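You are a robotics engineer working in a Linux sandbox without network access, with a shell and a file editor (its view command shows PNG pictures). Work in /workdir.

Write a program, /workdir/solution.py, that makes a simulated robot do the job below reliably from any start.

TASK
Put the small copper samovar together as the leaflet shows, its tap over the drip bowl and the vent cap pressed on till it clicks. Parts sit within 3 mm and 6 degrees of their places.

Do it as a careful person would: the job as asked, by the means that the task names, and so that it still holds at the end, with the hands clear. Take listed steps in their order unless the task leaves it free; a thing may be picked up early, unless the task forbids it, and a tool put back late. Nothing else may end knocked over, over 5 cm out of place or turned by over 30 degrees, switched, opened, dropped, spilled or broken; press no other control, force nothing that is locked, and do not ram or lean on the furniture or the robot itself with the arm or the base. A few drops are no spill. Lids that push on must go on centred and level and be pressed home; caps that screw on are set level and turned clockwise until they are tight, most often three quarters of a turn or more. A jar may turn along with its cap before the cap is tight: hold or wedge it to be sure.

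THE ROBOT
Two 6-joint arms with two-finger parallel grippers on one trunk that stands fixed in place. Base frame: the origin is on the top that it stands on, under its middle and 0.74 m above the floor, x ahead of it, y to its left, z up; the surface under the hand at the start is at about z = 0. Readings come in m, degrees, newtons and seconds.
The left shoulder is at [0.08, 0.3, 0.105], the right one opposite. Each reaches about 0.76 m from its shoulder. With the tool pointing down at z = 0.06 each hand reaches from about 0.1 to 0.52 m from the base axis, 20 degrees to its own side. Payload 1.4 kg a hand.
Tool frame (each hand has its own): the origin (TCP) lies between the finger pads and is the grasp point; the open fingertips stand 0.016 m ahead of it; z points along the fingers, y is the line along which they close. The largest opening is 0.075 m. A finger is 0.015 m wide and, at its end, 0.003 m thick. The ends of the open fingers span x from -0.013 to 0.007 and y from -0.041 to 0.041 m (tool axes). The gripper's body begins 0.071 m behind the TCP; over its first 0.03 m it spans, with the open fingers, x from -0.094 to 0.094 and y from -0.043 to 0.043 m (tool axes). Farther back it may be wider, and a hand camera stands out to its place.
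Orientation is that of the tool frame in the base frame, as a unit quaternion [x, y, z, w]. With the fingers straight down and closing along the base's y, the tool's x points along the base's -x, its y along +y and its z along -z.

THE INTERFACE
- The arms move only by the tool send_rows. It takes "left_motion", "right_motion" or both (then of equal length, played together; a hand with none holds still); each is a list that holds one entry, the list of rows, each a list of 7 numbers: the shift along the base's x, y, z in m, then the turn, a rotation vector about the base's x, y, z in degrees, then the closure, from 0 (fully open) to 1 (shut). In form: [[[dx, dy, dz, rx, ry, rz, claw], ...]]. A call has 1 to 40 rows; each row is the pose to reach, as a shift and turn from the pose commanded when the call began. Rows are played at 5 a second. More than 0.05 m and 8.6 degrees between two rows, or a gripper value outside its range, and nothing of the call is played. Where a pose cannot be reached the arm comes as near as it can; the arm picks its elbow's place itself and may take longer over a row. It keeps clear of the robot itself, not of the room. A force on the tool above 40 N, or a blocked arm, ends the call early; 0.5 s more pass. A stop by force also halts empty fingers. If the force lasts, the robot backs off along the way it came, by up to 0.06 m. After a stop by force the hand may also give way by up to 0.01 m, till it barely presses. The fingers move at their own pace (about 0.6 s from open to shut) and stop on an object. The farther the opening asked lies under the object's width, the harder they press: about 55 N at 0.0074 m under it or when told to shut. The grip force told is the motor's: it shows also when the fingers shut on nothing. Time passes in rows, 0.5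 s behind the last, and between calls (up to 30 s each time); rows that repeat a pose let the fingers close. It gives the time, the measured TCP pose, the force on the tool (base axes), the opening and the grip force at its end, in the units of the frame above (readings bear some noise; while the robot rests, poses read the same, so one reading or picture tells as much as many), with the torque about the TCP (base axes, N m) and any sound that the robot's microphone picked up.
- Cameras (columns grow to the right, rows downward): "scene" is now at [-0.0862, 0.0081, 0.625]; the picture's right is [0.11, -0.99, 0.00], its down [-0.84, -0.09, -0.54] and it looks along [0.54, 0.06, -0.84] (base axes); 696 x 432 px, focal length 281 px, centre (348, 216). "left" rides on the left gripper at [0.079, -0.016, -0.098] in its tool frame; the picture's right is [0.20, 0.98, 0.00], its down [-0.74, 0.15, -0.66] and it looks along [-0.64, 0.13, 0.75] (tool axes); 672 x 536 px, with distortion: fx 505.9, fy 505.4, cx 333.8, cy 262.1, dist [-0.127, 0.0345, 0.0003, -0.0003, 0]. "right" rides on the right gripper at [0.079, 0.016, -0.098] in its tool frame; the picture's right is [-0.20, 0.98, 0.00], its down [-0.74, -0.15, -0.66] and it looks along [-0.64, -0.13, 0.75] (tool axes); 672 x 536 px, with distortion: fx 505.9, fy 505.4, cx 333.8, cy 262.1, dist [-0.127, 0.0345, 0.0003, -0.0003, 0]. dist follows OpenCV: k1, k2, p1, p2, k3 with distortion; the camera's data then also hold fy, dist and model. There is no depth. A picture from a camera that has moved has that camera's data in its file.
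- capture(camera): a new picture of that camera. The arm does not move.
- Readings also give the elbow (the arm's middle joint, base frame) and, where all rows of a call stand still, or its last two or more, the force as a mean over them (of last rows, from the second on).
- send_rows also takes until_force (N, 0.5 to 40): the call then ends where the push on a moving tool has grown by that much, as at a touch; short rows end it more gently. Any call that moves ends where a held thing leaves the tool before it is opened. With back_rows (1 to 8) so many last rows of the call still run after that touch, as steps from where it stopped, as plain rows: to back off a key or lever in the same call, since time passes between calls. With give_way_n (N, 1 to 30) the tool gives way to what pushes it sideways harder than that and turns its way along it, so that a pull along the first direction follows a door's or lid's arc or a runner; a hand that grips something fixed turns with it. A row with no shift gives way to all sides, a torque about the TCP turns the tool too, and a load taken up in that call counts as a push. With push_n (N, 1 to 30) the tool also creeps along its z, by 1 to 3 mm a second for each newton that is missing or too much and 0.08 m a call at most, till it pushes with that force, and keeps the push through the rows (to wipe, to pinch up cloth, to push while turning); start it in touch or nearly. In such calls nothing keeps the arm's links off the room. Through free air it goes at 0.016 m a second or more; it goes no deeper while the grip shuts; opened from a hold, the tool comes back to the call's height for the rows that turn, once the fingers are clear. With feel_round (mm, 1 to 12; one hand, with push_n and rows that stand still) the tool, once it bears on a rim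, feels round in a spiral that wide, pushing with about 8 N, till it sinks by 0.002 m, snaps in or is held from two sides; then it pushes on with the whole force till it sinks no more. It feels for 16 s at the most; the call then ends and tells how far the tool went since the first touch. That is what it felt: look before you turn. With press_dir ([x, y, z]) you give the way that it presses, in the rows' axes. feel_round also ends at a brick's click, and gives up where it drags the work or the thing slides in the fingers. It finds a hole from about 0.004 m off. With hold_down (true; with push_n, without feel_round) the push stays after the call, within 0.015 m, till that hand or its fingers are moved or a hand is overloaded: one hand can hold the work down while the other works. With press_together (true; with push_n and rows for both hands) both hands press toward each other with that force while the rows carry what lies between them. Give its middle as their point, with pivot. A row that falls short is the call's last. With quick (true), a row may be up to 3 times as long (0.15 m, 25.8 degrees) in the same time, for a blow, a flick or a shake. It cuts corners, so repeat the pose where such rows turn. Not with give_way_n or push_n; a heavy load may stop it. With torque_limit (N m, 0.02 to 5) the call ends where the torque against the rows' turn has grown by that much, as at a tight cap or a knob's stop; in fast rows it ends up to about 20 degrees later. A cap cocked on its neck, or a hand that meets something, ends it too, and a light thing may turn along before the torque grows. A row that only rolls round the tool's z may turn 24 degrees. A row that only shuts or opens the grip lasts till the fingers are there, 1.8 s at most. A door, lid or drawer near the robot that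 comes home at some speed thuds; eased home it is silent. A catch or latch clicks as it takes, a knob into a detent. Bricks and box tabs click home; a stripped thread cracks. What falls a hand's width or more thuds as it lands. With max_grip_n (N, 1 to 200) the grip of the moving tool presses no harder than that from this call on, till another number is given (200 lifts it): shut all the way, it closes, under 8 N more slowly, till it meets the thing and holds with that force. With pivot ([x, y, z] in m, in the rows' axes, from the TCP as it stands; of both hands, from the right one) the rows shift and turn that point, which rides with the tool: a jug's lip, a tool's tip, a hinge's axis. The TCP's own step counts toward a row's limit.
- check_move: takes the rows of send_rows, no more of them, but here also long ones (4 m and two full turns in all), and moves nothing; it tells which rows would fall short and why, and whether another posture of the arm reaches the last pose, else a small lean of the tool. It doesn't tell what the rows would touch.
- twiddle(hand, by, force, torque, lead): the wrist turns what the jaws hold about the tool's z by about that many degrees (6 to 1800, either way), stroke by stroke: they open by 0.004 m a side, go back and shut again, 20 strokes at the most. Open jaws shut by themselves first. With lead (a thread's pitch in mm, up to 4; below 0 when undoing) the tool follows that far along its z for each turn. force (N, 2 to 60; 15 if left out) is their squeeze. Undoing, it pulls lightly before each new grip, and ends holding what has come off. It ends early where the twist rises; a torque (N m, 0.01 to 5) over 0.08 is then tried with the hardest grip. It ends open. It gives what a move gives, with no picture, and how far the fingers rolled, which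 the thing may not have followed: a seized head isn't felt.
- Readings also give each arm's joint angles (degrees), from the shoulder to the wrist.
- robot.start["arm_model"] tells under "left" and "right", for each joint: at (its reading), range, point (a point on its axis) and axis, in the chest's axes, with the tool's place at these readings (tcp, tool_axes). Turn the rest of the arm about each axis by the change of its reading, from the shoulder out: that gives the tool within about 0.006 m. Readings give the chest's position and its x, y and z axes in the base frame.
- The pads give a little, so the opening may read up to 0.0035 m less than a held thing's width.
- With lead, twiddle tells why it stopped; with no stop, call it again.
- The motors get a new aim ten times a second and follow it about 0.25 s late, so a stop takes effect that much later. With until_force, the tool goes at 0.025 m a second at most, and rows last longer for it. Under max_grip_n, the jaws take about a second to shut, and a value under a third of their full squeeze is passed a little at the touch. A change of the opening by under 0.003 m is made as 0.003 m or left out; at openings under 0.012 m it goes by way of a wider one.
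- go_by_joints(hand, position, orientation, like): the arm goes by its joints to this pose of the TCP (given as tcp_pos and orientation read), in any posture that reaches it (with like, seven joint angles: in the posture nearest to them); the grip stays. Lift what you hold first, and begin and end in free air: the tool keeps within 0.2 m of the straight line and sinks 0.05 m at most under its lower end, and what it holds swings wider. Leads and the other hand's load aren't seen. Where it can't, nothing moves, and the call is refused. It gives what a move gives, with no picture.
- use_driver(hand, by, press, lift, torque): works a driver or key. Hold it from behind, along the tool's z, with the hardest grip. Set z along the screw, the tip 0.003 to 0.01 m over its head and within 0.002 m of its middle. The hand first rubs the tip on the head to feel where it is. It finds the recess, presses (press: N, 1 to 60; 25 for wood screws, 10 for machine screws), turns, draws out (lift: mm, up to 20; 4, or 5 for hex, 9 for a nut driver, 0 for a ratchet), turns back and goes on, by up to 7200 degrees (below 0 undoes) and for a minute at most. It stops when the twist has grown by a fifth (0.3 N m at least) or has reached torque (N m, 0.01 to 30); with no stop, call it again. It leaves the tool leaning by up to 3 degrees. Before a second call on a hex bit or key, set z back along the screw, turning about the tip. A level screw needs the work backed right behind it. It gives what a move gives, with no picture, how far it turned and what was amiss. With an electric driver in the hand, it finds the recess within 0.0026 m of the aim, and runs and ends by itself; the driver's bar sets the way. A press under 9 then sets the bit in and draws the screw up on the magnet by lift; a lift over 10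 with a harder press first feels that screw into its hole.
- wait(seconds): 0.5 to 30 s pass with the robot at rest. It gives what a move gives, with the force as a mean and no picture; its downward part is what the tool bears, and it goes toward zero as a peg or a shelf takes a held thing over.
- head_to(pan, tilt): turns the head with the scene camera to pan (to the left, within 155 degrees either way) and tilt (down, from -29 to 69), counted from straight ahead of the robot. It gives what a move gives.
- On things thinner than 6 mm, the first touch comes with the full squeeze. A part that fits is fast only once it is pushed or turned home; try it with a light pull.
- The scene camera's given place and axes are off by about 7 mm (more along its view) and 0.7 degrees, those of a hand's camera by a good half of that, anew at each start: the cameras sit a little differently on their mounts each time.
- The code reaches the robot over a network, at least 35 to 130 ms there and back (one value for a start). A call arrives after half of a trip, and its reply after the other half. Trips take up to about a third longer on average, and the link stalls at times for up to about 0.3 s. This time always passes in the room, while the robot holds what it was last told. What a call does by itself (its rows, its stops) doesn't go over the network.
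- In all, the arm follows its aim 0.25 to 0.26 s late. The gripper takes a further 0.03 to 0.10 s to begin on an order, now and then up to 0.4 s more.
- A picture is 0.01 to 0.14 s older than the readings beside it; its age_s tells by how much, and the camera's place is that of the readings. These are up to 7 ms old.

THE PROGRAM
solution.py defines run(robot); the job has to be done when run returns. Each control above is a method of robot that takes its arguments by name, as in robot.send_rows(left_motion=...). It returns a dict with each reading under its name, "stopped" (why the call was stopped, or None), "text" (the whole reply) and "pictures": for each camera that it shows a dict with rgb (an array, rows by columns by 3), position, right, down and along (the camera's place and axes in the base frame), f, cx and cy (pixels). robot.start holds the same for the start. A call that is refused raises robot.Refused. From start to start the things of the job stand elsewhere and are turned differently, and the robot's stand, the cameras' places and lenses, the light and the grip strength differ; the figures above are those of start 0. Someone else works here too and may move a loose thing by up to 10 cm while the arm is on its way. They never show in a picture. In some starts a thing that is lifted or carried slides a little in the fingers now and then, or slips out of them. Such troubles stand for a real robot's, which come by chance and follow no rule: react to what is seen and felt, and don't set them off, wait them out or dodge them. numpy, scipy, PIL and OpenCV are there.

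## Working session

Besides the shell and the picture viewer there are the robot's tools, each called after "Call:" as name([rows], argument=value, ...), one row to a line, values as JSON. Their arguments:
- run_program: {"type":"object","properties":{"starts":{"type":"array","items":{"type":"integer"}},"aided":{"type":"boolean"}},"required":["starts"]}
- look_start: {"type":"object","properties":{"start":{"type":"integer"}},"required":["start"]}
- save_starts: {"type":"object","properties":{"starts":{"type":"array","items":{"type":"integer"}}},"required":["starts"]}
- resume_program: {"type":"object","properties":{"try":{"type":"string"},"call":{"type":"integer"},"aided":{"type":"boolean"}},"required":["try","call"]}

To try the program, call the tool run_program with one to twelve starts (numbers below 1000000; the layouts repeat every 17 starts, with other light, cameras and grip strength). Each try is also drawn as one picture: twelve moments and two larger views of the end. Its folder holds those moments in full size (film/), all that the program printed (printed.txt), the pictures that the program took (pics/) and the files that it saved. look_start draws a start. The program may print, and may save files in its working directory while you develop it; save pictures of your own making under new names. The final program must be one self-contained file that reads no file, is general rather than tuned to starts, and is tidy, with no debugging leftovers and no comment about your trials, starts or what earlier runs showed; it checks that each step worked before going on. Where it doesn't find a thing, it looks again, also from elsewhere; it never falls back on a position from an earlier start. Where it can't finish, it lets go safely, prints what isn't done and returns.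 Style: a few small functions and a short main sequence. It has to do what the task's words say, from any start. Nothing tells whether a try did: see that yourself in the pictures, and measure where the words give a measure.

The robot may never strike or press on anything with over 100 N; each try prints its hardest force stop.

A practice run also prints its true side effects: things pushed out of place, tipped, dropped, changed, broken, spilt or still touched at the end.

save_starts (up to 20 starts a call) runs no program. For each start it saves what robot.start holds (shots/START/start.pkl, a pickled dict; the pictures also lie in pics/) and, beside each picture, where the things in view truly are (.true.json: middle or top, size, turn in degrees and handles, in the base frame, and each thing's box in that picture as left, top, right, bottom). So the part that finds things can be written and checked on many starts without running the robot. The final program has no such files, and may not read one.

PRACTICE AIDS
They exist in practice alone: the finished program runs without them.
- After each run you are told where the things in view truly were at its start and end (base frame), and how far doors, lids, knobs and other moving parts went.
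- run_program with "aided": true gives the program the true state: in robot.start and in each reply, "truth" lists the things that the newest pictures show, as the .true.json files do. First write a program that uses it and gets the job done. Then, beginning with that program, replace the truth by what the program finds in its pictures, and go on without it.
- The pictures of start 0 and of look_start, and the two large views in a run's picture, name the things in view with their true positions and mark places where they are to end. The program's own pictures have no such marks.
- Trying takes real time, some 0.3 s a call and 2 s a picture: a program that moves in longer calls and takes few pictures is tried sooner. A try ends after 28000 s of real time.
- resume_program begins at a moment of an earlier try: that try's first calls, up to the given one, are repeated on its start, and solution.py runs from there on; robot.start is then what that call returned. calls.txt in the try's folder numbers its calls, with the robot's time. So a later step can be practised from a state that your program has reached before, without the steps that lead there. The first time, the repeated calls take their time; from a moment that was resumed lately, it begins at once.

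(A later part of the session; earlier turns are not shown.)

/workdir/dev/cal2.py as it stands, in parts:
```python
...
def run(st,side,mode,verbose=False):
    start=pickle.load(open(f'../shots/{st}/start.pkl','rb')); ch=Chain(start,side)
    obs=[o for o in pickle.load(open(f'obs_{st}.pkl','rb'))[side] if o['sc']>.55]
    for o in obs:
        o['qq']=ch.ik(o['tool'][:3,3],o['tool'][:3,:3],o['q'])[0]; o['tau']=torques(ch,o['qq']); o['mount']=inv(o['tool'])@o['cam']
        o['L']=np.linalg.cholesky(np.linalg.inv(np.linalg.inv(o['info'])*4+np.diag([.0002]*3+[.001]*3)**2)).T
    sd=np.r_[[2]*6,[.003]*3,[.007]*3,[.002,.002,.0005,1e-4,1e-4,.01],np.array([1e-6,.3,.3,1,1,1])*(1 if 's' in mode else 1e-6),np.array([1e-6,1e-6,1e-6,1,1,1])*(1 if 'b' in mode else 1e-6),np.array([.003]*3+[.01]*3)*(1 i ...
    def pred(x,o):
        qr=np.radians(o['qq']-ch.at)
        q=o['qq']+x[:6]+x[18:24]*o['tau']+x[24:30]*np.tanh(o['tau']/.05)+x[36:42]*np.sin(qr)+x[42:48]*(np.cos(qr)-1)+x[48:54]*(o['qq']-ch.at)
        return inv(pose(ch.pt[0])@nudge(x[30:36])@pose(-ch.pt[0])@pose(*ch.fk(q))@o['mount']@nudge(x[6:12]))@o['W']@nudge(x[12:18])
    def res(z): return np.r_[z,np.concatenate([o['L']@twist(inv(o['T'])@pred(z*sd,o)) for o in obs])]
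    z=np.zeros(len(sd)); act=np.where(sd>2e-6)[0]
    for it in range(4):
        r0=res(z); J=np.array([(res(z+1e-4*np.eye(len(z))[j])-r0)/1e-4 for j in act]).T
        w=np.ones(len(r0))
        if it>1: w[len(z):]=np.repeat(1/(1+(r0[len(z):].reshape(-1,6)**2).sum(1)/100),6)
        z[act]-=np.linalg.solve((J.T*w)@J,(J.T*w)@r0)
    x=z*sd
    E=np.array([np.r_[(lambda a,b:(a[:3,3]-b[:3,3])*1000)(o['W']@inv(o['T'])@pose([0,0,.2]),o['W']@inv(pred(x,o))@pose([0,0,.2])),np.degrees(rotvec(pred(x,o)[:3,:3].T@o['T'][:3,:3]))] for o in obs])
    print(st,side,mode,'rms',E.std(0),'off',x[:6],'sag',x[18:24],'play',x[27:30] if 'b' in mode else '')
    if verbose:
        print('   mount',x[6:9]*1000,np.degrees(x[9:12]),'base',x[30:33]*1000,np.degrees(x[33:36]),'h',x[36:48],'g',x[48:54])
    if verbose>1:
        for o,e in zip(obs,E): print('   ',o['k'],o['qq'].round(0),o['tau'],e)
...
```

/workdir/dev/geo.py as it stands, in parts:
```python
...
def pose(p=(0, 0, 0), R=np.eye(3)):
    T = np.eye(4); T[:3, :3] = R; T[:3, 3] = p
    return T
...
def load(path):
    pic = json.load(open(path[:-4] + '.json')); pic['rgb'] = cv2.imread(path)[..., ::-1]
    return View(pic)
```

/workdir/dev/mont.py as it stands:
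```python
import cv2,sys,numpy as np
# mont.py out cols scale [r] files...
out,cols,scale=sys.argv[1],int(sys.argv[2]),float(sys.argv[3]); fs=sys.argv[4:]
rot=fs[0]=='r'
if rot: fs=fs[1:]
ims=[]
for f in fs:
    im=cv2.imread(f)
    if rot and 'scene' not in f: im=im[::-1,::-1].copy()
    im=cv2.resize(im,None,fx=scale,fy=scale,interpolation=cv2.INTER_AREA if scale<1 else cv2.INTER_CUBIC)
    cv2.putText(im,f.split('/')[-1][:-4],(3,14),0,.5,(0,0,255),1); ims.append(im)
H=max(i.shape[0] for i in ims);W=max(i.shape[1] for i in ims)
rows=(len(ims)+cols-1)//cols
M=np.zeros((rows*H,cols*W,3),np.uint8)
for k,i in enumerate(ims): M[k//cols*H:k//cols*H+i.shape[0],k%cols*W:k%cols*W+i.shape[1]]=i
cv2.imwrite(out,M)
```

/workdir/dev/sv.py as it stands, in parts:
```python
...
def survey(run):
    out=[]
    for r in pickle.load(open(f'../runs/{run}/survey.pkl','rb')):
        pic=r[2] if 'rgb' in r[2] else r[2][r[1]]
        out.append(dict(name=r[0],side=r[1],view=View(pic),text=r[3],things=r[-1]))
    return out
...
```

View /workdir/start0/pics/000_scene.png

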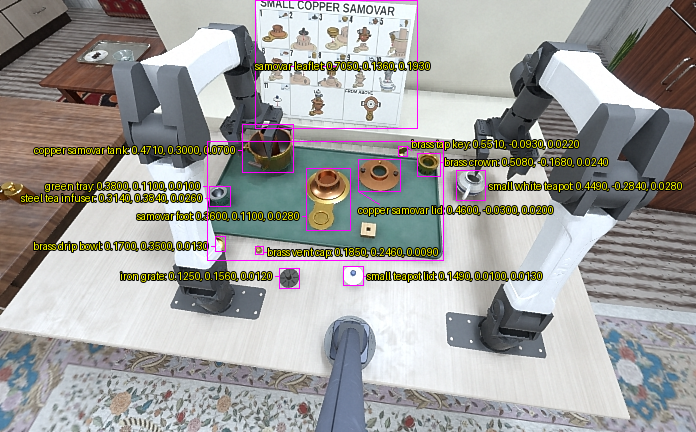

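```bash
cd /workdir; python3 - <<'E'
import json
short={'samovar foot':'foot','iron grate':'grate','brass drip bowl':'bowl','copper samovar tank':'tank','brass tap key':'key','copper samovar lid':'lid','brass vent cap':'cap','brass crown':'crown','small white teapot':'pot','steel tea infuser':'inf','small teapot lid':'top'}
for s in range(17):
    t=json.load(open(f'shots/{s}/pics/000_scene.true.json'))
    d={short[th['name']]:th for th in t['things'] if th['name'] in short}
    print(s,' '.join('%s(%d,%d%s)'%(n,d[n]['centre'][0]*1000,d[n]['centre'][1]*1000,(',y%d'%((d[n]['yaw']+90+180)%360-180) if n in('tank','key','lid','pot') else '')+(',T%d'%d[n]['tilt'] if d[n]['tilt']>1 else '')) for n in short.values() if n in d))
print(json.load(open('shots/0/pics/000_scene.true.json')))
E
cat solution.py | tail -60; python3 -c "
import pickle;s=pickle.load(open('shots/0/start.pkl','rb'));print(s['arm_model']);print(s.keys())"
```

```text
0 foot(360,110) grate(125,156) bowl(170,350) tank(471,300,y-105) key(551,-93,y19) lid(460,-30,y0) cap(185,246) crown(508,-168) pot(449,-284,y-113) inf(314,384) top(149,10)
1 foot(360,10) grate(264,155) bowl(251,243) tank(432,193,y171) key(141,135,y-155) lid(460,-130,y0) cap(365,-139) crown(506,-248) pot(375,-270,y0) inf(149,54) top(198,-107,T17)
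2 foot(310,-40) grate(141,206) bowl(219,82) tank(407,228,y-16) key(183,-154,y-158) lid(420,-248,y90) cap(263,-193) crown(380,-428) pot(261,-297,y92) inf(62,110) top(58,-150)
3 foot(360,-190) grate(439,-43) bowl(120,-68) tank(442,91,y-2) lid(460,-330,y0) cap(144,-121) crown(481,-454) pot(335,-567,y144) inf(308,-56) top(112,-452)
4 foot(360,10) grate(317,134) bowl(146,153) tank(401,285,y-2) key(570,-192,y-93) lid(460,-130,y0) cap(178,-166) crown(433,-257) pot(272,-222,y89) inf(458,139) top(374,-341)
5 foot(360,10) grate(178,-183) bowl(269,297,T2) tank(454,239,y-10) key(437,-383,y-120) lid(460,-130,y0) cap(335,-82) crown(534,-343) pot(353,-271,y178) inf(137,130) top(270,-177)
6 foot(360,10) grate(264,246) bowl(376,358) tank(429,200,y0) key(102,5,y26) lid(460,-130,y0) cap(317,-308) crown(449,-372) pot(345,-205,y0) inf(154,-98) top(143,-203)
7 foot(360,10) grate(296,222) bowl(390,363) tank(453,186,y-102) key(562,-228,y119) lid(460,-130,y0) cap(383,-365) crown(527,-331) pot(157,-188,y97) inf(196,48) top(325,-230)
8 foot(360,10) grate(143,-22) bowl(280,365) tank(459,202,y83) key(45,-78,y90) lid(460,-130,y0) cap(194,-220) crown(450,-247) pot(345,-205,y0) inf(297,183) top(562,-184,T16)
9 foot(360,10) grate(292,153) bowl(229,356) tank(462,270,y27) key(517,-23,y-78) lid(460,-130,y0) cap(502,-228) crown(325,-371) pot(345,-205,y0) inf(168,99) top(144,-191)
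10 foot(310,60) grate(139,195) bowl(214,311) tank(391,267,y-9) key(511,-16,y-37) lid(410,-80,y0) cap(450,131) crown(461,-211) pot(295,-155,y0) inf(84,95) top(296,-267,T17)
11 foot(360,10) grate(300,110) bowl(285,187) tank(455,190,y2) key(555,-137,y109) lid(460,-130,y0) cap(494,2) crown(353,-365) pot(345,-205,y0) inf(151,157) top(117,-69)
12 foot(360,110) grate(191,20) bowl(260,293) tank(429,300,y0) key(158,162,y108) lid(460,-30,y0) cap(194,210) crown(470,-150) pot(345,-105,y0) inf(152,286) top(431,-271)
13 foot(360,110) grate(159,168) bowl(274,279) tank(429,300,y0) key(401,-128,y148) lid(460,-30,y0) cap(307,-108) crown(460,-271) pot(165,-174,y56) inf(149,251) top(169,28)
14 foot(360,110) grate(148,13) bowl(267,358) tank(431,417,y-102) key(202,-2,y-8) lid(460,-30,y0) cap(374,200) crown(470,-150) pot(345,-105,y0) inf(185,146) top(450,-271)
15 foot(360,110) grate(161,168) bowl(334,339) tank(475,362,y-175) key(151,246,y-128) lid(387,-35,y178) cap(365,-181) crown(337,-285) pot(160,2,y-163) inf(476,234) top(437,-265)
16 foot(360,110) grate(164,68) tank(429,300,y0) key(501,104,y158) lid(460,-30,y0) cap(571,-73,T90) crown(526,-235) pot(154,-46,y-16) inf(300,219) top(339,-266)
{'time_s': 0.0, 'things': [{'name': 'iron grate', 'centre': [0.125, 0.156, 0.012], 'size': [0.046, 0.046, 0.023], 'yaw': -170.0, 'tilt': 0, 'foot_top_z': [0.0, 0.023], 'box': [279, 268, 299, 288]}, {'name': 'brass drip bowl', 'centre': [0.17, 0.35, 0.013], 'size': [0.056, 0.053, 0.026], 'yaw': -144.0, 'tilt': 0, 'foot_top_z': [0.0, 0.026], 'box': [215, 236, 225, 251]}, {'name': 'copper samovar tank', 'centre': [0.471, 0.3, 0.07], 'size': [0.17, 0.171, 0.128], 'yaw': 165.0, 'tilt': 0, 'foot_top_z': [0.006, 0.134], 'box': [242, 124, 293, 172]}, {'name': 'brass tap key', 'centre': [0.551, -0.093, 0.022], 'size':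 [0.029, 0.018, 0.044], 'yaw': -71.0, 'tilt': 0, 'foot_top_z': [0.0, 0.044], 'box': [398, 146, 407, 156]}, {'name': 'copper samovar lid', 'centre': [0.46, -0.03, 0.02], 'size': [0.12, 0.12, 0.027], 'yaw': -90.0, 'tilt': 0, 'foot_top_z': [0.006, 0.033], 'box': [358, 159, 400, 191]}, {'name': 'brass crown', 'centre': [0.508, -0.168, 0.024], 'size': [0.061, 0.061, 0.036], 'yaw': -12.0, 'tilt': 0, 'foot_top_z': [0.006, 0.042], 'box': [417, 153, 440, 176]}, {'name': 'small white teapot', 'centre': [0.449, -0.284, 0.028], 'size': [0.13, 0.074, 0.056], 'yaw': 157.0, 'tilt': 0, 'foot_top_z': [0.0, 0.056], 'box': [456, 170, 485, 200]}, {'name': 'steel tea infuser', 'centre': [0.314, 0.384, 0.026], 'size': [0.046, 0.046, 0.039], 'yaw': -93.0, 'tilt': 0, 'foot_top_z': [0.006, 0.045], 'box': [209, 186, 230, 206]}, {'name': 'small teapot lid', 'centre': [0.149, 0.01, 0.013], 'size': [0.046, 0.046, 0.026], 'yaw': -65.0, 'tilt': 0, 'foot_top_z': [0.0, 0.026], 'box': [343, 266, 363, 285]}, {'name': 'brass vent cap', 'centre': [0.185, 0.246, 0.009], 'size': [0.016, 0.016, 0.018], 'yaw': -155.0, 'tilt': 0, 'foot_top_z': [0.0, 0.018], 'box': [255, 246, 263, 254]}, {'name': 'samovar foot', 'centre': [0.36, 0.11, 0.028], 'size': [0.124, 0.204, 0.044], 'yaw': -90.0, 'tilt': 0, 'foot_top_z': [0.006, 0.05], 'box': [306, 168, 350, 230]}, {'name': 'green tray', 'centre': [0.38, 0.11, 0.01], 'size': [0.62, 0.33, 0.02], 'yaw': -90.0, 'tilt': 0, 'foot_top_z': [0.0, 0.02], 'box': [207, 141, 443, 260]}, {'name': 'samovar leaflet', 'centre': [0.705, 0.136, 0.193], 'size': [0.42, 0.193, 0.265], 'yaw': -90.0, 'tilt': 0, 'foot_top_z': [0.06, 0.325], 'box': [255, 0, 417, 128]}]}
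        if e > 1e-3 or s.chain.margin(q) < 1:
            print('UNREACHABLE', p, q.round(), e); return None
        n = 1
        while True:
            poses = [s.chain.fk(s.q + (q - s.q) * k / n) for k in range(n + 1)]
            if all(np.linalg.norm(a[0]-b[0]) < .04 and np.linalg.norm(rotvec(a[1] @ b[1].T)) < .13 for a, b in zip(poses, poses[1:])): break
            n += 1
        return s.play(poses[1:], **kw)
    def aim(s, target, dist, R, px=(0, -.25)):
        ray = s.cam_R @ np.array([px[0], px[1], 1.])
        return np.array(target) - R @ (s.cam_p + ray / np.linalg.norm(ray) * dist)
    def heading(s, p):
        d = np.array(p)[:2] - s.chain.pt[0][:2]
        return np.degrees(np.arctan2(d[1], d[0]))

BODY = np.array([[0,.04,.016],[0,-.04,.016],[0,0,.016],[-.02,.045,-.02],[-.02,-.045,-.02],[-.09,.045,-.07],[-.09,-.045,-.07],[0,.045,-.07],[0,-.045,-.07],[.1,.02,-.095],[.1,-.02,-.095],[.05,0,-.12],[-.04,0,-.07],[-.04,0,-.15]])
def clear(p, R, things):
    pts = p + BODY @ R.T
    d = pts[:,2].min() - .01
    for t in things:
        if 'tray' in t['name'] or 'leaf' in t['name']: continue
        r = max(t['size'][:2]) / 2 * 1.1
        dd = np.maximum(np.linalg.norm(pts[:,:2] - t['centre'][:2], axis=1) - r, pts[:,2] - t['foot_top_z'][1])
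        d = min(d, dd.min())
    return d

def run(robot):
    L, Rr = Arm(robot, 'left'), Arm(robot, 'right')
    things = robot.start['truth']
    log = []
    rng = np.random.default_rng(1)
    def home(a): a.swing([.30, .3 if a is L else -.3, .25], orient(0, 30))
    for a in (L, Rr): home(a)
    def snap(a, tag):
        r = robot.capture(camera=a.side)
        log.append((tag, a.side, r['pictures'][a.side], a.last['text'], r['truth']))
    def free(a, q0, q1):
        return all(clear(*a.chain.fk(q0 + (q1 - q0) * k), things) > .03 for k in np.linspace(0, 1, 15))
    c = np.array([t for t in things if 'foot' in t['name']][0]['centre']) + [.01, 0, 0]
    for a in (L, Rr):
        sg = 1 if a is L else -1
        for claw in (.25, .5, .75, 1, 0):
            a.line(claw=claw, hold=4); snap(a, 'fingers')
        qh = a.q.copy(); n = 0; path = []
        while n < 22:
            R = orient(a.heading(c) + rng.uniform(-60, 60), rng.uniform(0, 45), rng.uniform(-70, 70))
            p = a.aim(c, rng.uniform(.22, .36), R, (rng.uniform(-.1, .1), rng.uniform(-.2, -.1)))
            cam = p + R @ a.cam_p
            if not (np.linalg.norm(cam[:2] - a.chain.pt[0][:2]) > .14 and p[1] * sg > -.1 and p[0] < .52 and np.linalg.norm(p[:2]) > .17 and cam[2] > .09 and clear(p, R, things) > .04): continue
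            q, e = a.chain.ik(p, R, qh)
            if e > 1e-3 or a.chain.margin(q) < 7 or not free(a, a.q, q): continue
            a.swing(p, R, hold=2); snap(a, 'samovar foot'); n += 1
            if n in (3, 12):
                for s in (1, -1):
                    a.swing(*a.chain.fk(q + s * np.array([3, 2, 2, 3, 3, 5])))
                    a.swing(p, R, hold=2); snap(a, 'samovar foot')
        a.swing(a.p + [0, 0, 0], a.R)
        a.swing([*a.p[:2], .22], orient(a.heading(a.p), 40))
        home(a)
    pickle.dump(log, open('survey.pkl', 'wb'))
{'left': {'at': [0.29, 24.5, 0.01, 76.56, 78.49, 89.45, 0.69], 'range': [[-148.0, 173.0], [-88.0, 118.0], [0.0, 0.0], [2.0, 175.0], [-88.0, 88.0], [2.0, 178.0], [-118.0, 118.0]], 'point': [[0.06, 0.3, -0.0409], [0.08, 0.2999, 0.0], [0.08, 0.2999, 0.0], [0.1895, 0.2993, 0.2403], [0.4414, 0.2981, 0.2522], [0.4815, 0.2979, 0.1785], [0.4423, 0.2977, 0.1429]], 'axis': [[0.0, 0.0, -1.0], [0.005, 1.0, 0.0], [0.0, 0.0, 0.0], [0.005, 1.0, 0.0], [0.005, 1.0, 0.0], [1.0, -0.005, 0.0079], [-0.0078, 0.0096, 0.9999]], 'slides': [False, False, False, False, False, False, False], 'tcp': [0.3993, 0.2962, 0.0115], 'tool_axes': [[-0.9999, -0.007, -0.0078], [-0.0069, 0.9999, -0.0097], [0.0078, -0.0096, -0.9999]]}, 'right': {'at': [0.2, 24.84, 0.0, 72.89, 81.85, 89.55, 0.61], 'range': [[-148.0, 173.0], [-88.0, 118.0], [0.0, 0.0], [2.0, 175.0], [-88.0, 88.0], [2.0, 178.0], [-118.0, 118.0]], 'point': [[0.06, -0.3, -0.0409], [0.08, -0.2999, 0.0], [0.08, -0.2999, 0.0], [0.1909, -0.2995, 0.2396], [0.4417, -0.2986, 0.2661], [0.4818, -0.2985, 0.1924], [0.4425, -0.2984, 0.1568]], 'axis': [[0.0, 0.0, 1.0], [-0.0036, 1.0, 0.0], [0.0, 0.0, 0.0], [-0.0036, 1.0, 0.0], [-0.0036, 1.0, 0.0], [-1.0, -0.0036, -0.0075], [0.0074, 0.0079, -0.9999]], 'slides': [False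, False, False, False, False, False, False], 'tcp': [0.3995, -0.297, 0.0255], 'tool_axes': [[-1.0, 0.007, -0.0074], [0.0069, 0.9999, 0.008], [0.0074, 0.0079, -0.9999]]}}
dict_keys(['stopped', 'text', 'clock', 'left_tcp_pos', 'left_orientation', 'left_contact_force', 'left_torque', 'left_opening', 'left_gripper_force', 'left_joint angles', 'left_elbow', 'right_tcp_pos', 'right_orientation', 'right_contact_force', 'right_torque', 'right_opening', 'right_gripper_force', 'right_joint angles', 'right_elbow', 'chest position', 'chest axes', 'head pan, tilt', 'pictures', 'arm_model'])
```

```bash
cd /workdir; ls runs/*/ | head -60; ls runs/002_start1/pics runs/003_start1/pics runs/004_start1/pics runs/006_start11/pics | head -120
```

```text
runs/002_start1/:
calls.txt
film
film.png
pics
printed.txt
solution.py

runs/003_start1/:
calls.txt
film
film.png
pics
printed.txt
solution.py

runs/004_start1/:
calls.txt
film
film.png
pics
printed.txt
solution.py

runs/005_start11/:
calls.txt
film
film.png
pics
printed.txt
solution.py
survey.pkl

runs/006_start11/:
calls.txt
film
film.png
log.pkl
pics
printed.txt
solution.py

runs/007_start1/:
calls.txt
film
film.png
pics
printed.txt
solution.py
survey.pkl

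runs/007_start13/:
calls.txt
film
film.png
pics
printed.txt
solution.py
survey.pkl

runs/002_start1/pics:
000_left.json
000_left.png
000_right.json
000_right.png
000_scene.json
000_scene.png
004_right.json
004_right.png
006_right.json
006_right.png
009_right.json
009_right.png
011_right.json
011_right.png
013_right.json
013_right.png
016_right.json
016_right.png
019_left.json
019_left.png
021_left.json
021_left.png
024_left.json
024_left.png

runs/003_start1/pics:
000_left.json
000_left.png
000_right.json
000_right.png
000_scene.json
000_scene.png
003_left.json
003_left.png
004_left.json
004_left.png
005_left.json
005_left.png
006_left.json
006_left.png
007_left.json
007_left.png
008_left.json
008_left.png
011_right.json
011_right.png
012_right.json
012_right.png
013_right.json
013_right.png
014_right.json
014_right.png
015_right.json
015_right.png
016_right.json
016_right.png

runs/004_start1/pics:
000_left.json
000_left.png
000_right.json
000_right.png
000_scene.json
000_scene.png
005_left.json
005_left.png
007_left.json
007_left.png
009_left.json
009_left.png
012_left.json
012_left.png
014_left.json
014_left.png
018_right.json
018_right.png
020_right.json
020_right.png
022_right.json
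022_right.png
025_right.json
025_right.png
027_right.json
027_right.png

runs/006_start11/pics:
000_left.json
000_left.png
000_right.json
000_right.png
000_scene.json
000_scene.png
```

```bash
cd /workdir; python3 dev/mont.py pics/a.png 3 0.8 r runs/004_start1/pics/0{05,07,09,12,14}_left.png runs/004_start1/pics/018_right.png
```

```text
(no output)
```

View /workdir/pics/a.png

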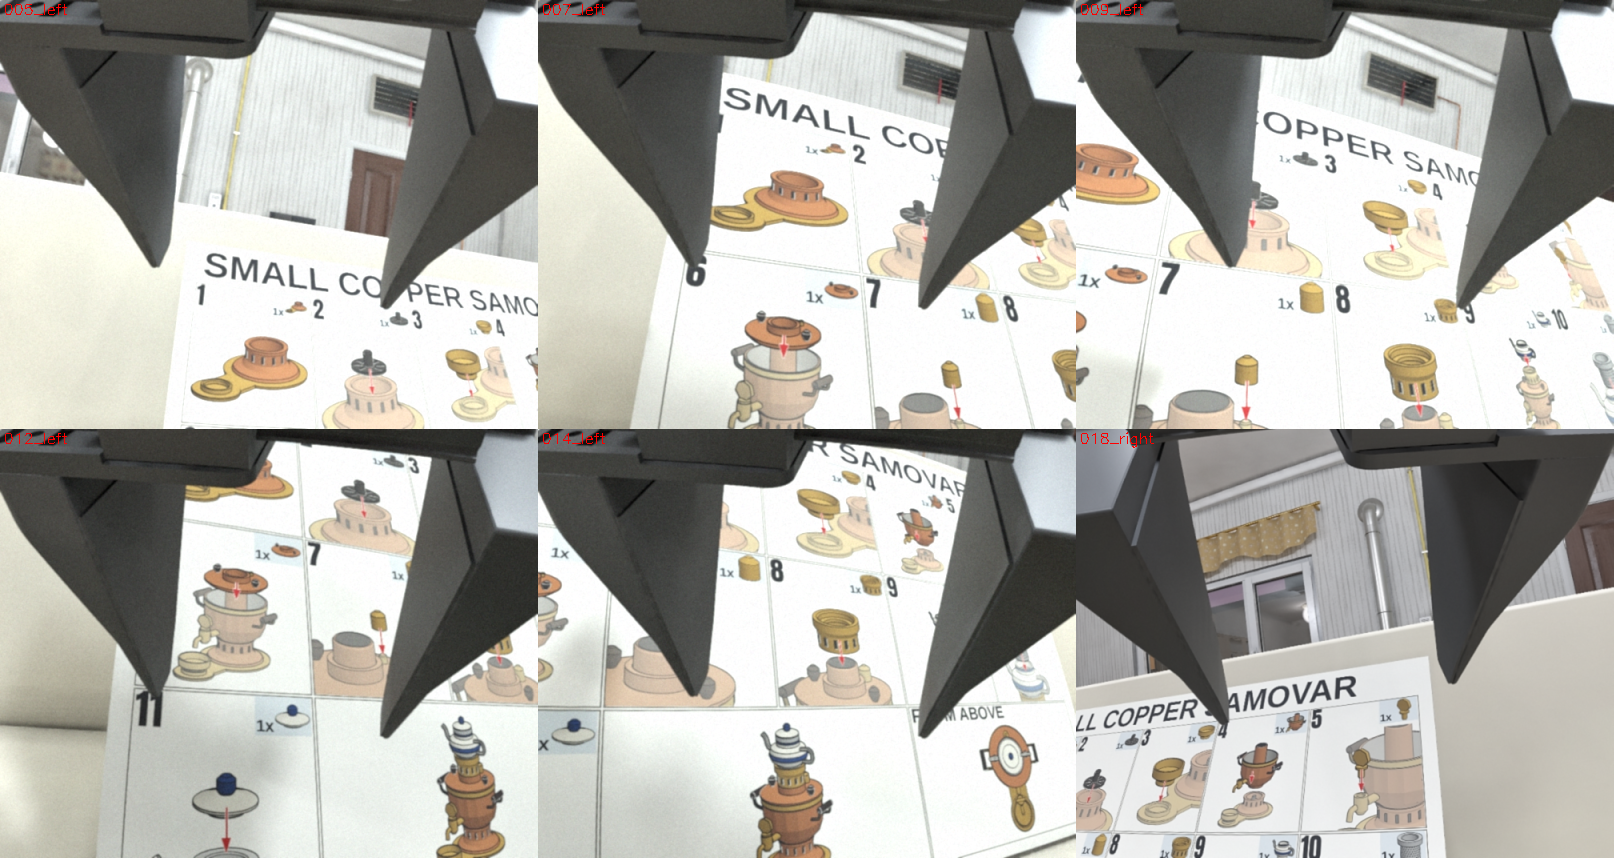

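```bash
cd /workdir; ls shots; python3 dev/mont.py pics/a.png 3 0.85 shots/{1,2,3,5,8,10,13,15,16}/pics/000_scene.png
```

```text
0
1
10
11
12
13
14
15
16
2
3
4
5
6
7
8
9
```

View /workdir/pics/a.png

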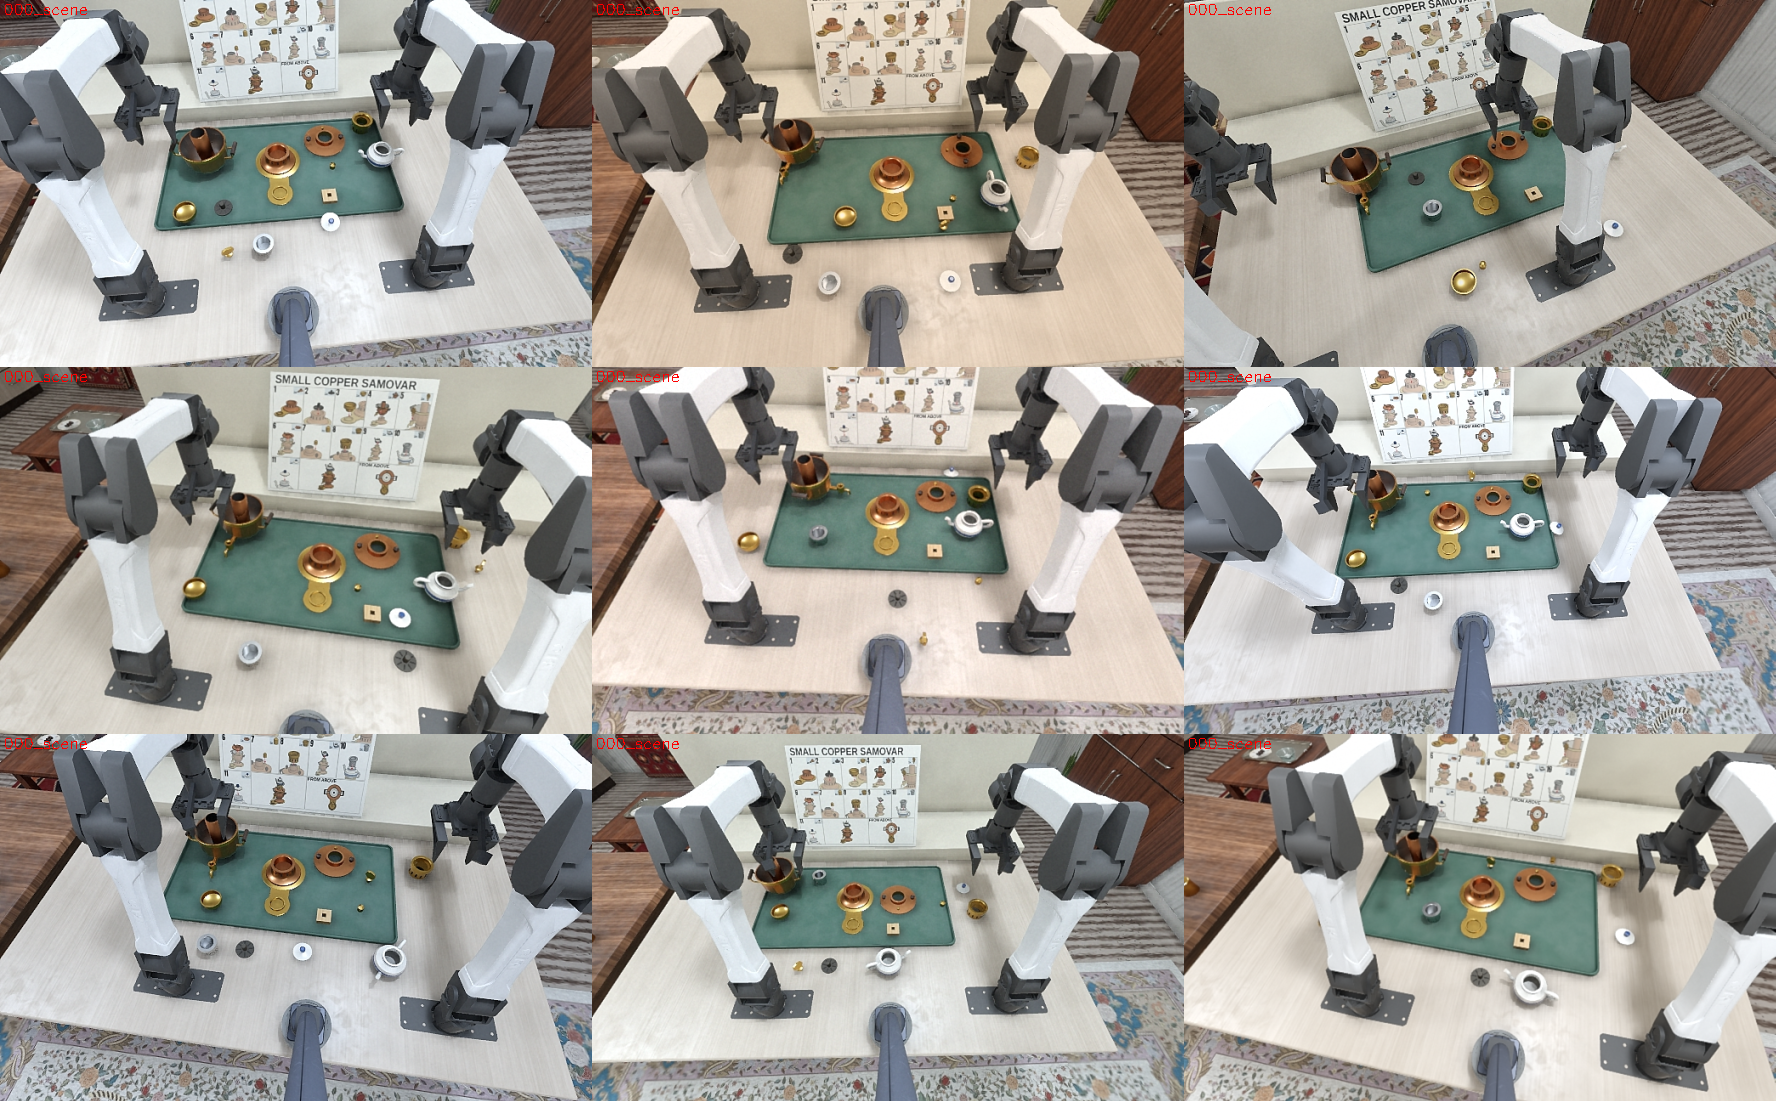

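```bash
cd /workdir/dev; cat ../shots/0/pics/000_left.json; cat > f0.py <<'E'
from geo import *
import re
recs=[r for r in pickle.load(open('../runs/008_start6/survey.pkl','rb')) if r[0]=='fingers']
ims=[]
for i in (4,1,3,9):
    ims.append(np.array(recs[i][2]['rgb'])[...,::-1])
    print(re.search(recs[i][1]+'_opening: .*',recs[i][3]).group(0))
g=lambda im:(255*(im/255.)**.6).astype(np.uint8)
cv2.imwrite('../pics/a.png',cv2.resize(g(np.vstack([np.hstack(ims[:2]),np.hstack(ims[2:])])),None,fx=1.3,fy=1.3))
print({k:v for k,v in recs[0][2].items() if k!='rgb'}); print(recs[0][3])
E
python3 f0.py
```

```text
{"position": [0.3202, 0.2797, 0.2139], "right": [-0.2085, 0.978, -0.01], "down": [0.7327, 0.163, 0.6608], "along": [0.6479, 0.1305, -0.7504], "f": 505.9, "cx": 333.8, "cy": 262.1, "fy": 505.4, "dist": [-0.127, 0.0345, 0.0003, -0.0003, 0], "model": "radial", "age_s": 0.038}left_opening: 0.0748
left_opening: 0.0381
left_opening: 0.0
right_opening: 0.0748
{'position': array([0.1826, 0.2826, 0.2964]), 'right': array([-0.1817,  0.9774, -0.108 ]), 'down': array([0.3202, 0.1627, 0.9333]), 'along': array([ 0.9298,  0.1349, -0.3425]), 'f': 505.9, 'cx': 333.8, 'cy': 262.1, 'fy': 505.4, 'dist': array([-0.127 ,  0.0345,  0.0003, -0.0003,  0.    ]), 'model': 'radial', 'age_s': 0.034}
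clock: 5.5
left_tcp_pos: [0.2983, 0.2993, 0.2498]
left_orientation: [-0.003, 0.967, -0.004, 0.254]
left_contact_force: [0.9, -1.4, 0.1]
left_mean force: [0.58, -0.76, 0.12]
left_torque: [-0.06, 0.07, 0.01]
left_opening: 0.0561
left_gripper_force: 0.0
left_joint angles: [-0.2, -17.8, 0.0, 92.1, 76.4, 89.6, 0.3]
left_elbow: [-0.0011, 0.3001, 0.3559]
right_tcp_pos: [0.2981, -0.299, 0.2497]
right_orientation: [0.002, 0.967, 0.003, 0.255]
right_contact_force: [3.0, 0.0, 3.7]
right_mean force: [2.62, -0.16, 3.73]
right_torque: [0.09, 0.06, 0.0]
right_opening: 0.0751
right_gripper_force: 0.1
right_joint angles: [0.1, -17.9, 0.0, 92.1, 76.3, 89.8, 0.4]
right_elbow: [-0.0011, -0.3002, 0.356]
left joints allow a turn about the tool's z of: [130.0, -130.0]
chest position: [-0.0, -0.0, 0.105]
chest axes: [[1.0, 0.0, 0.0], [0.0, 1.0, 0.0], [0.0, 0.0, 1.0]]
head pan, tilt: [-4.3, 58.1]
```

View /workdir/pics/a.png

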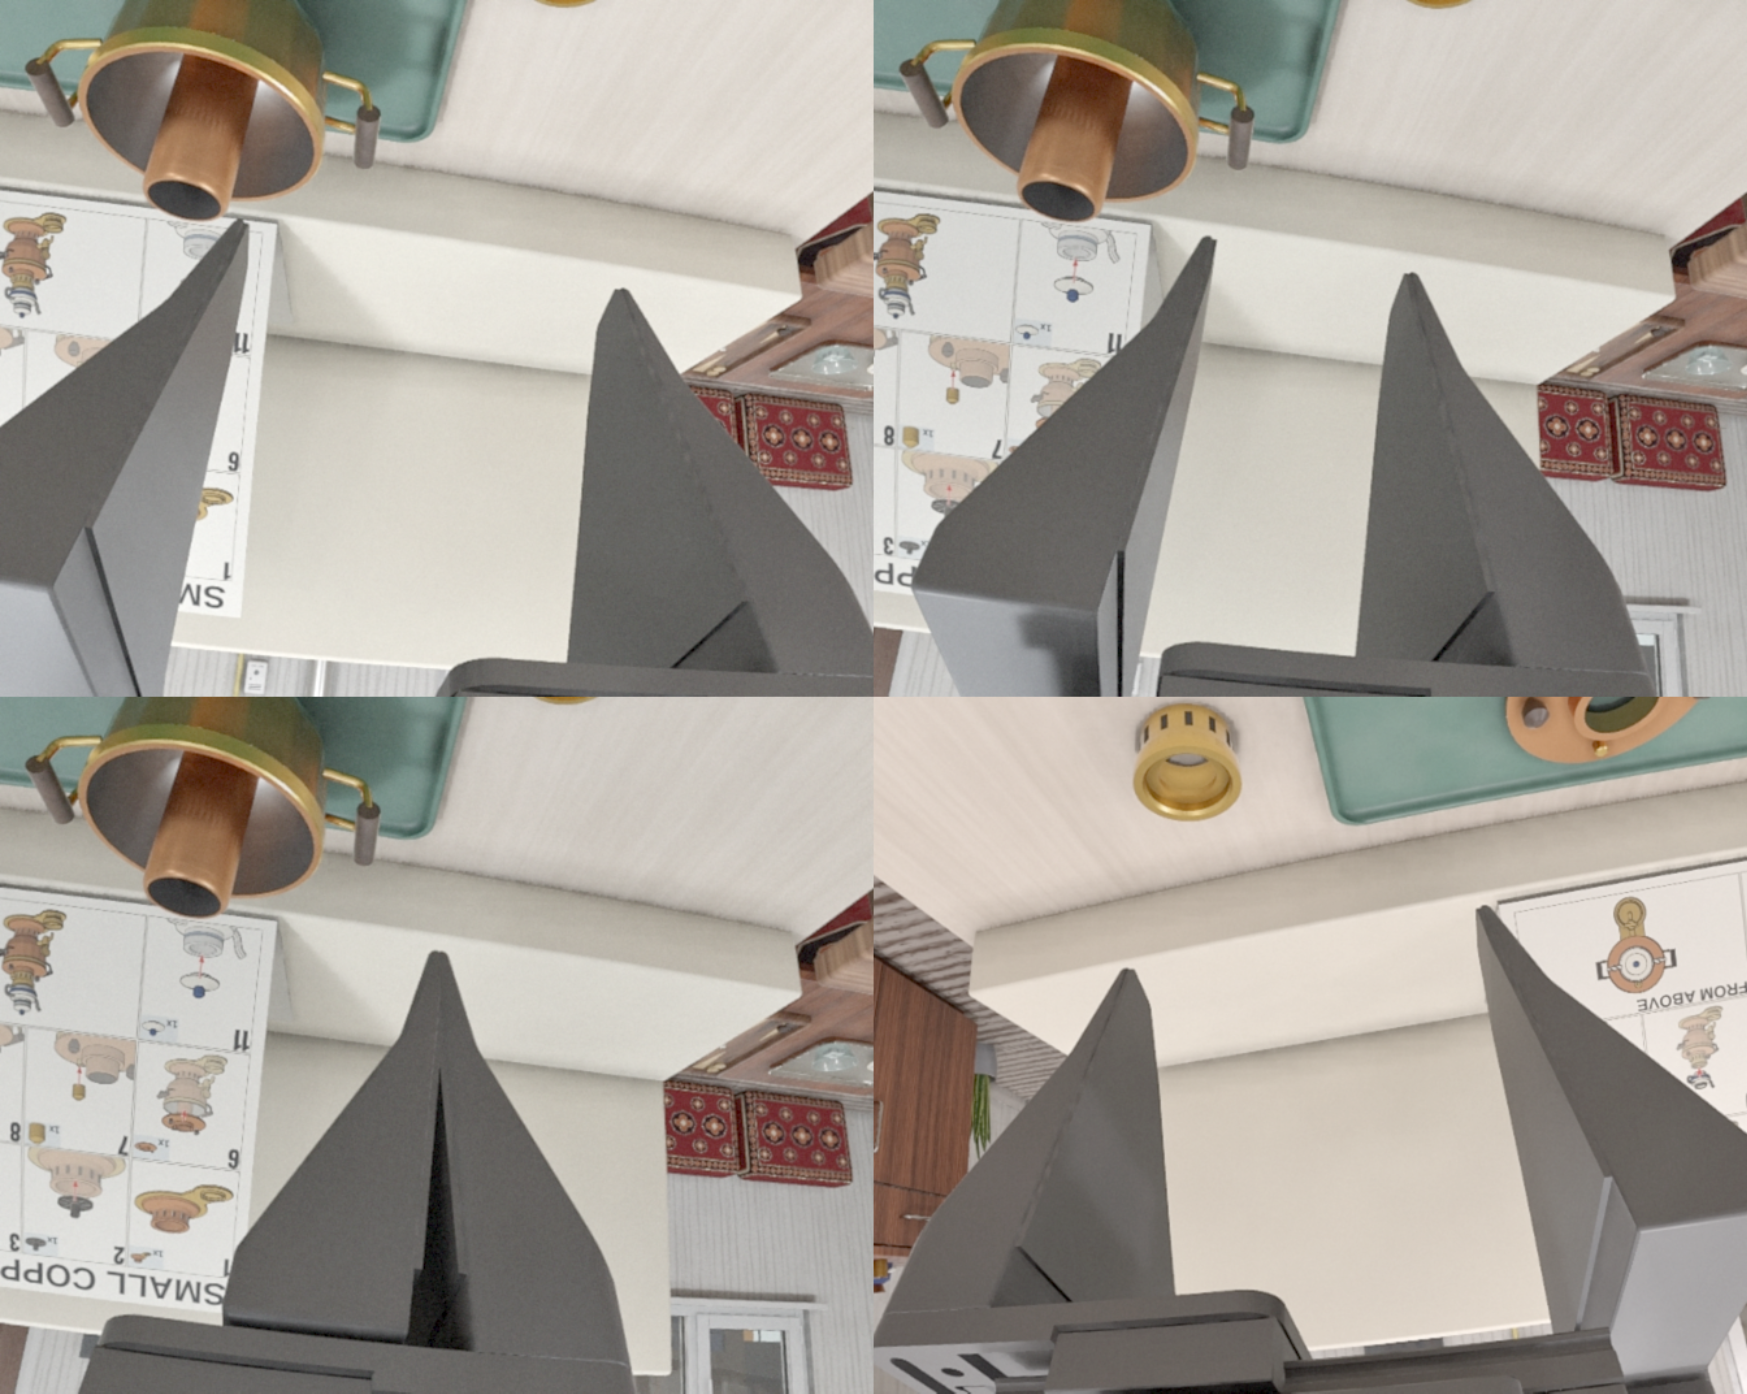

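```bash
cd /workdir/dev; sed -i 's/^    if verbose:$/    return x\n    if verbose:/' cal2.py; cat > f1.py <<'E'
from cal2 import *
out={}
for st in (11,6,14):
    for side in ('left','right'):
        x=run(st,side,'o'); out[st,side]=x; print('   mount',x[6:9]*1000,np.degrees(x[9:12]),'base',x[30:33]*1000,np.degrees(x[33:36]))
        o=pickle.load(open(f'obs_{st}.pkl','rb'))[side]
        M=np.mean([inv(a['tool'])@a['cam'] for a in o],0); print(M[:3].round(4).tolist())
        out[st,side,'M']=pose(M[:3,3],Rot.from_matrix(M[:3,:3]).as_matrix())
pickle.dump(out,open('cal.pkl','wb'))
E
OMP_NUM_THREADS=1 python3 f1.py
```

```text
11 left o rms [0.54 0.61 0.55 0.15 0.15 0.42] off [-1.55  0.06  0.74  5.3  -0.8   1.72] sag [0. 0. 0. 0. 0. 0.] play 
   mount [ 1.59  0.02 -4.64] [ 0.08 -0.26 -0.34] base [10.96 -3.31 -4.14] [ 0.34 -0.29  0.13]
[[0.2028, -0.7391, -0.6424, 0.0781], [0.9792, 0.1527, 0.1334, -0.0159], [-0.0005, -0.6561, 0.7547, -0.0976]]
11 right o rms [0.62 0.71 0.29 0.15 0.12 0.3 ] off [ 0.75  0.67  0.13 -3.28  0.77 -0.05] sag [0. 0. 0. 0. 0. 0.] play 
   mount [1.72 5.45 4.77] [-0.19 -0.17 -0.2 ] base [-6.69 -2.12  1.74] [-0.22 -0.65  0.06]
[[-0.2034, -0.7384, -0.6429, 0.0789], [0.9791, -0.1541, -0.1329, 0.0156], [-0.001, -0.6565, 0.7543, -0.0982]]
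6 left o rms [0.53 0.69 0.5  0.09 0.12 0.33] off [ 0.1   0.29  0.82  0.9   1.49 -1.49] sag [0. 0. 0. 0. 0. 0.] play 
   mount [0.78 1.27 2.04] [ 0.18 -0.15 -0.11] base [ 2.9  -2.3  -1.09] [ 0.39 -0.61 -0.01]
[[0.2037, -0.7387, -0.6426, 0.0781], [0.979, 0.1533, 0.1341, -0.0165], [-0.0006, -0.6564, 0.7544, -0.0975]]
6 right o rms [0.6  0.53 0.3  0.12 0.12 0.16] off [-0.67  0.39  1.07  0.49 -0.57 -0.45] sag [0. 0. 0. 0. 0. 0.] play 
   mount [ 0.65  4.43 -7.06] [-0.32  0.08  0.01] base [3.3  1.54 0.71] [-0.23 -0.5  -0.05]
[[-0.2019, -0.7387, -0.6431, 0.0793], [0.9794, -0.1527, -0.1321, 0.016], [-0.0006, -0.6565, 0.7543, -0.0982]]
14 left o rms [0.6  0.48 0.6  0.14 0.12 0.27] off [-0.84  0.08  0.16  3.45 -0.84 -0.86] sag [0. 0. 0. 0. 0. 0.] play 
   mount [ 1.9  -1.63  3.86] [-0.35  0.06 -0.03] base [ 8.49 -2.39 -5.12] [ 0.25 -0.4   0.07]
[[0.2049, -0.7383, -0.6426, 0.0792], [0.9788, 0.1548, 0.1343, -0.0163], [0.0003, -0.6565, 0.7543, -0.098]]
14 right o rms [1.48 1.56 0.54 0.12 0.11 0.95] off [-0.54 -0.03  0.69  0.44  0.05 -2.72] sag [0. 0. 0. 0. 0. 0.] play 
   mount [-6.94  2.49  0.63] [-0.11 -0.28  0.1 ] base [-0.66  2.63 -2.41] [-0.39 -0.52 -0.04]
[[-0.2014, -0.7392, -0.6426, 0.0778], [0.9795, -0.1523, -0.1318, 0.0166], [-0.0004, -0.656, 0.7548, -0.0976]]
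```

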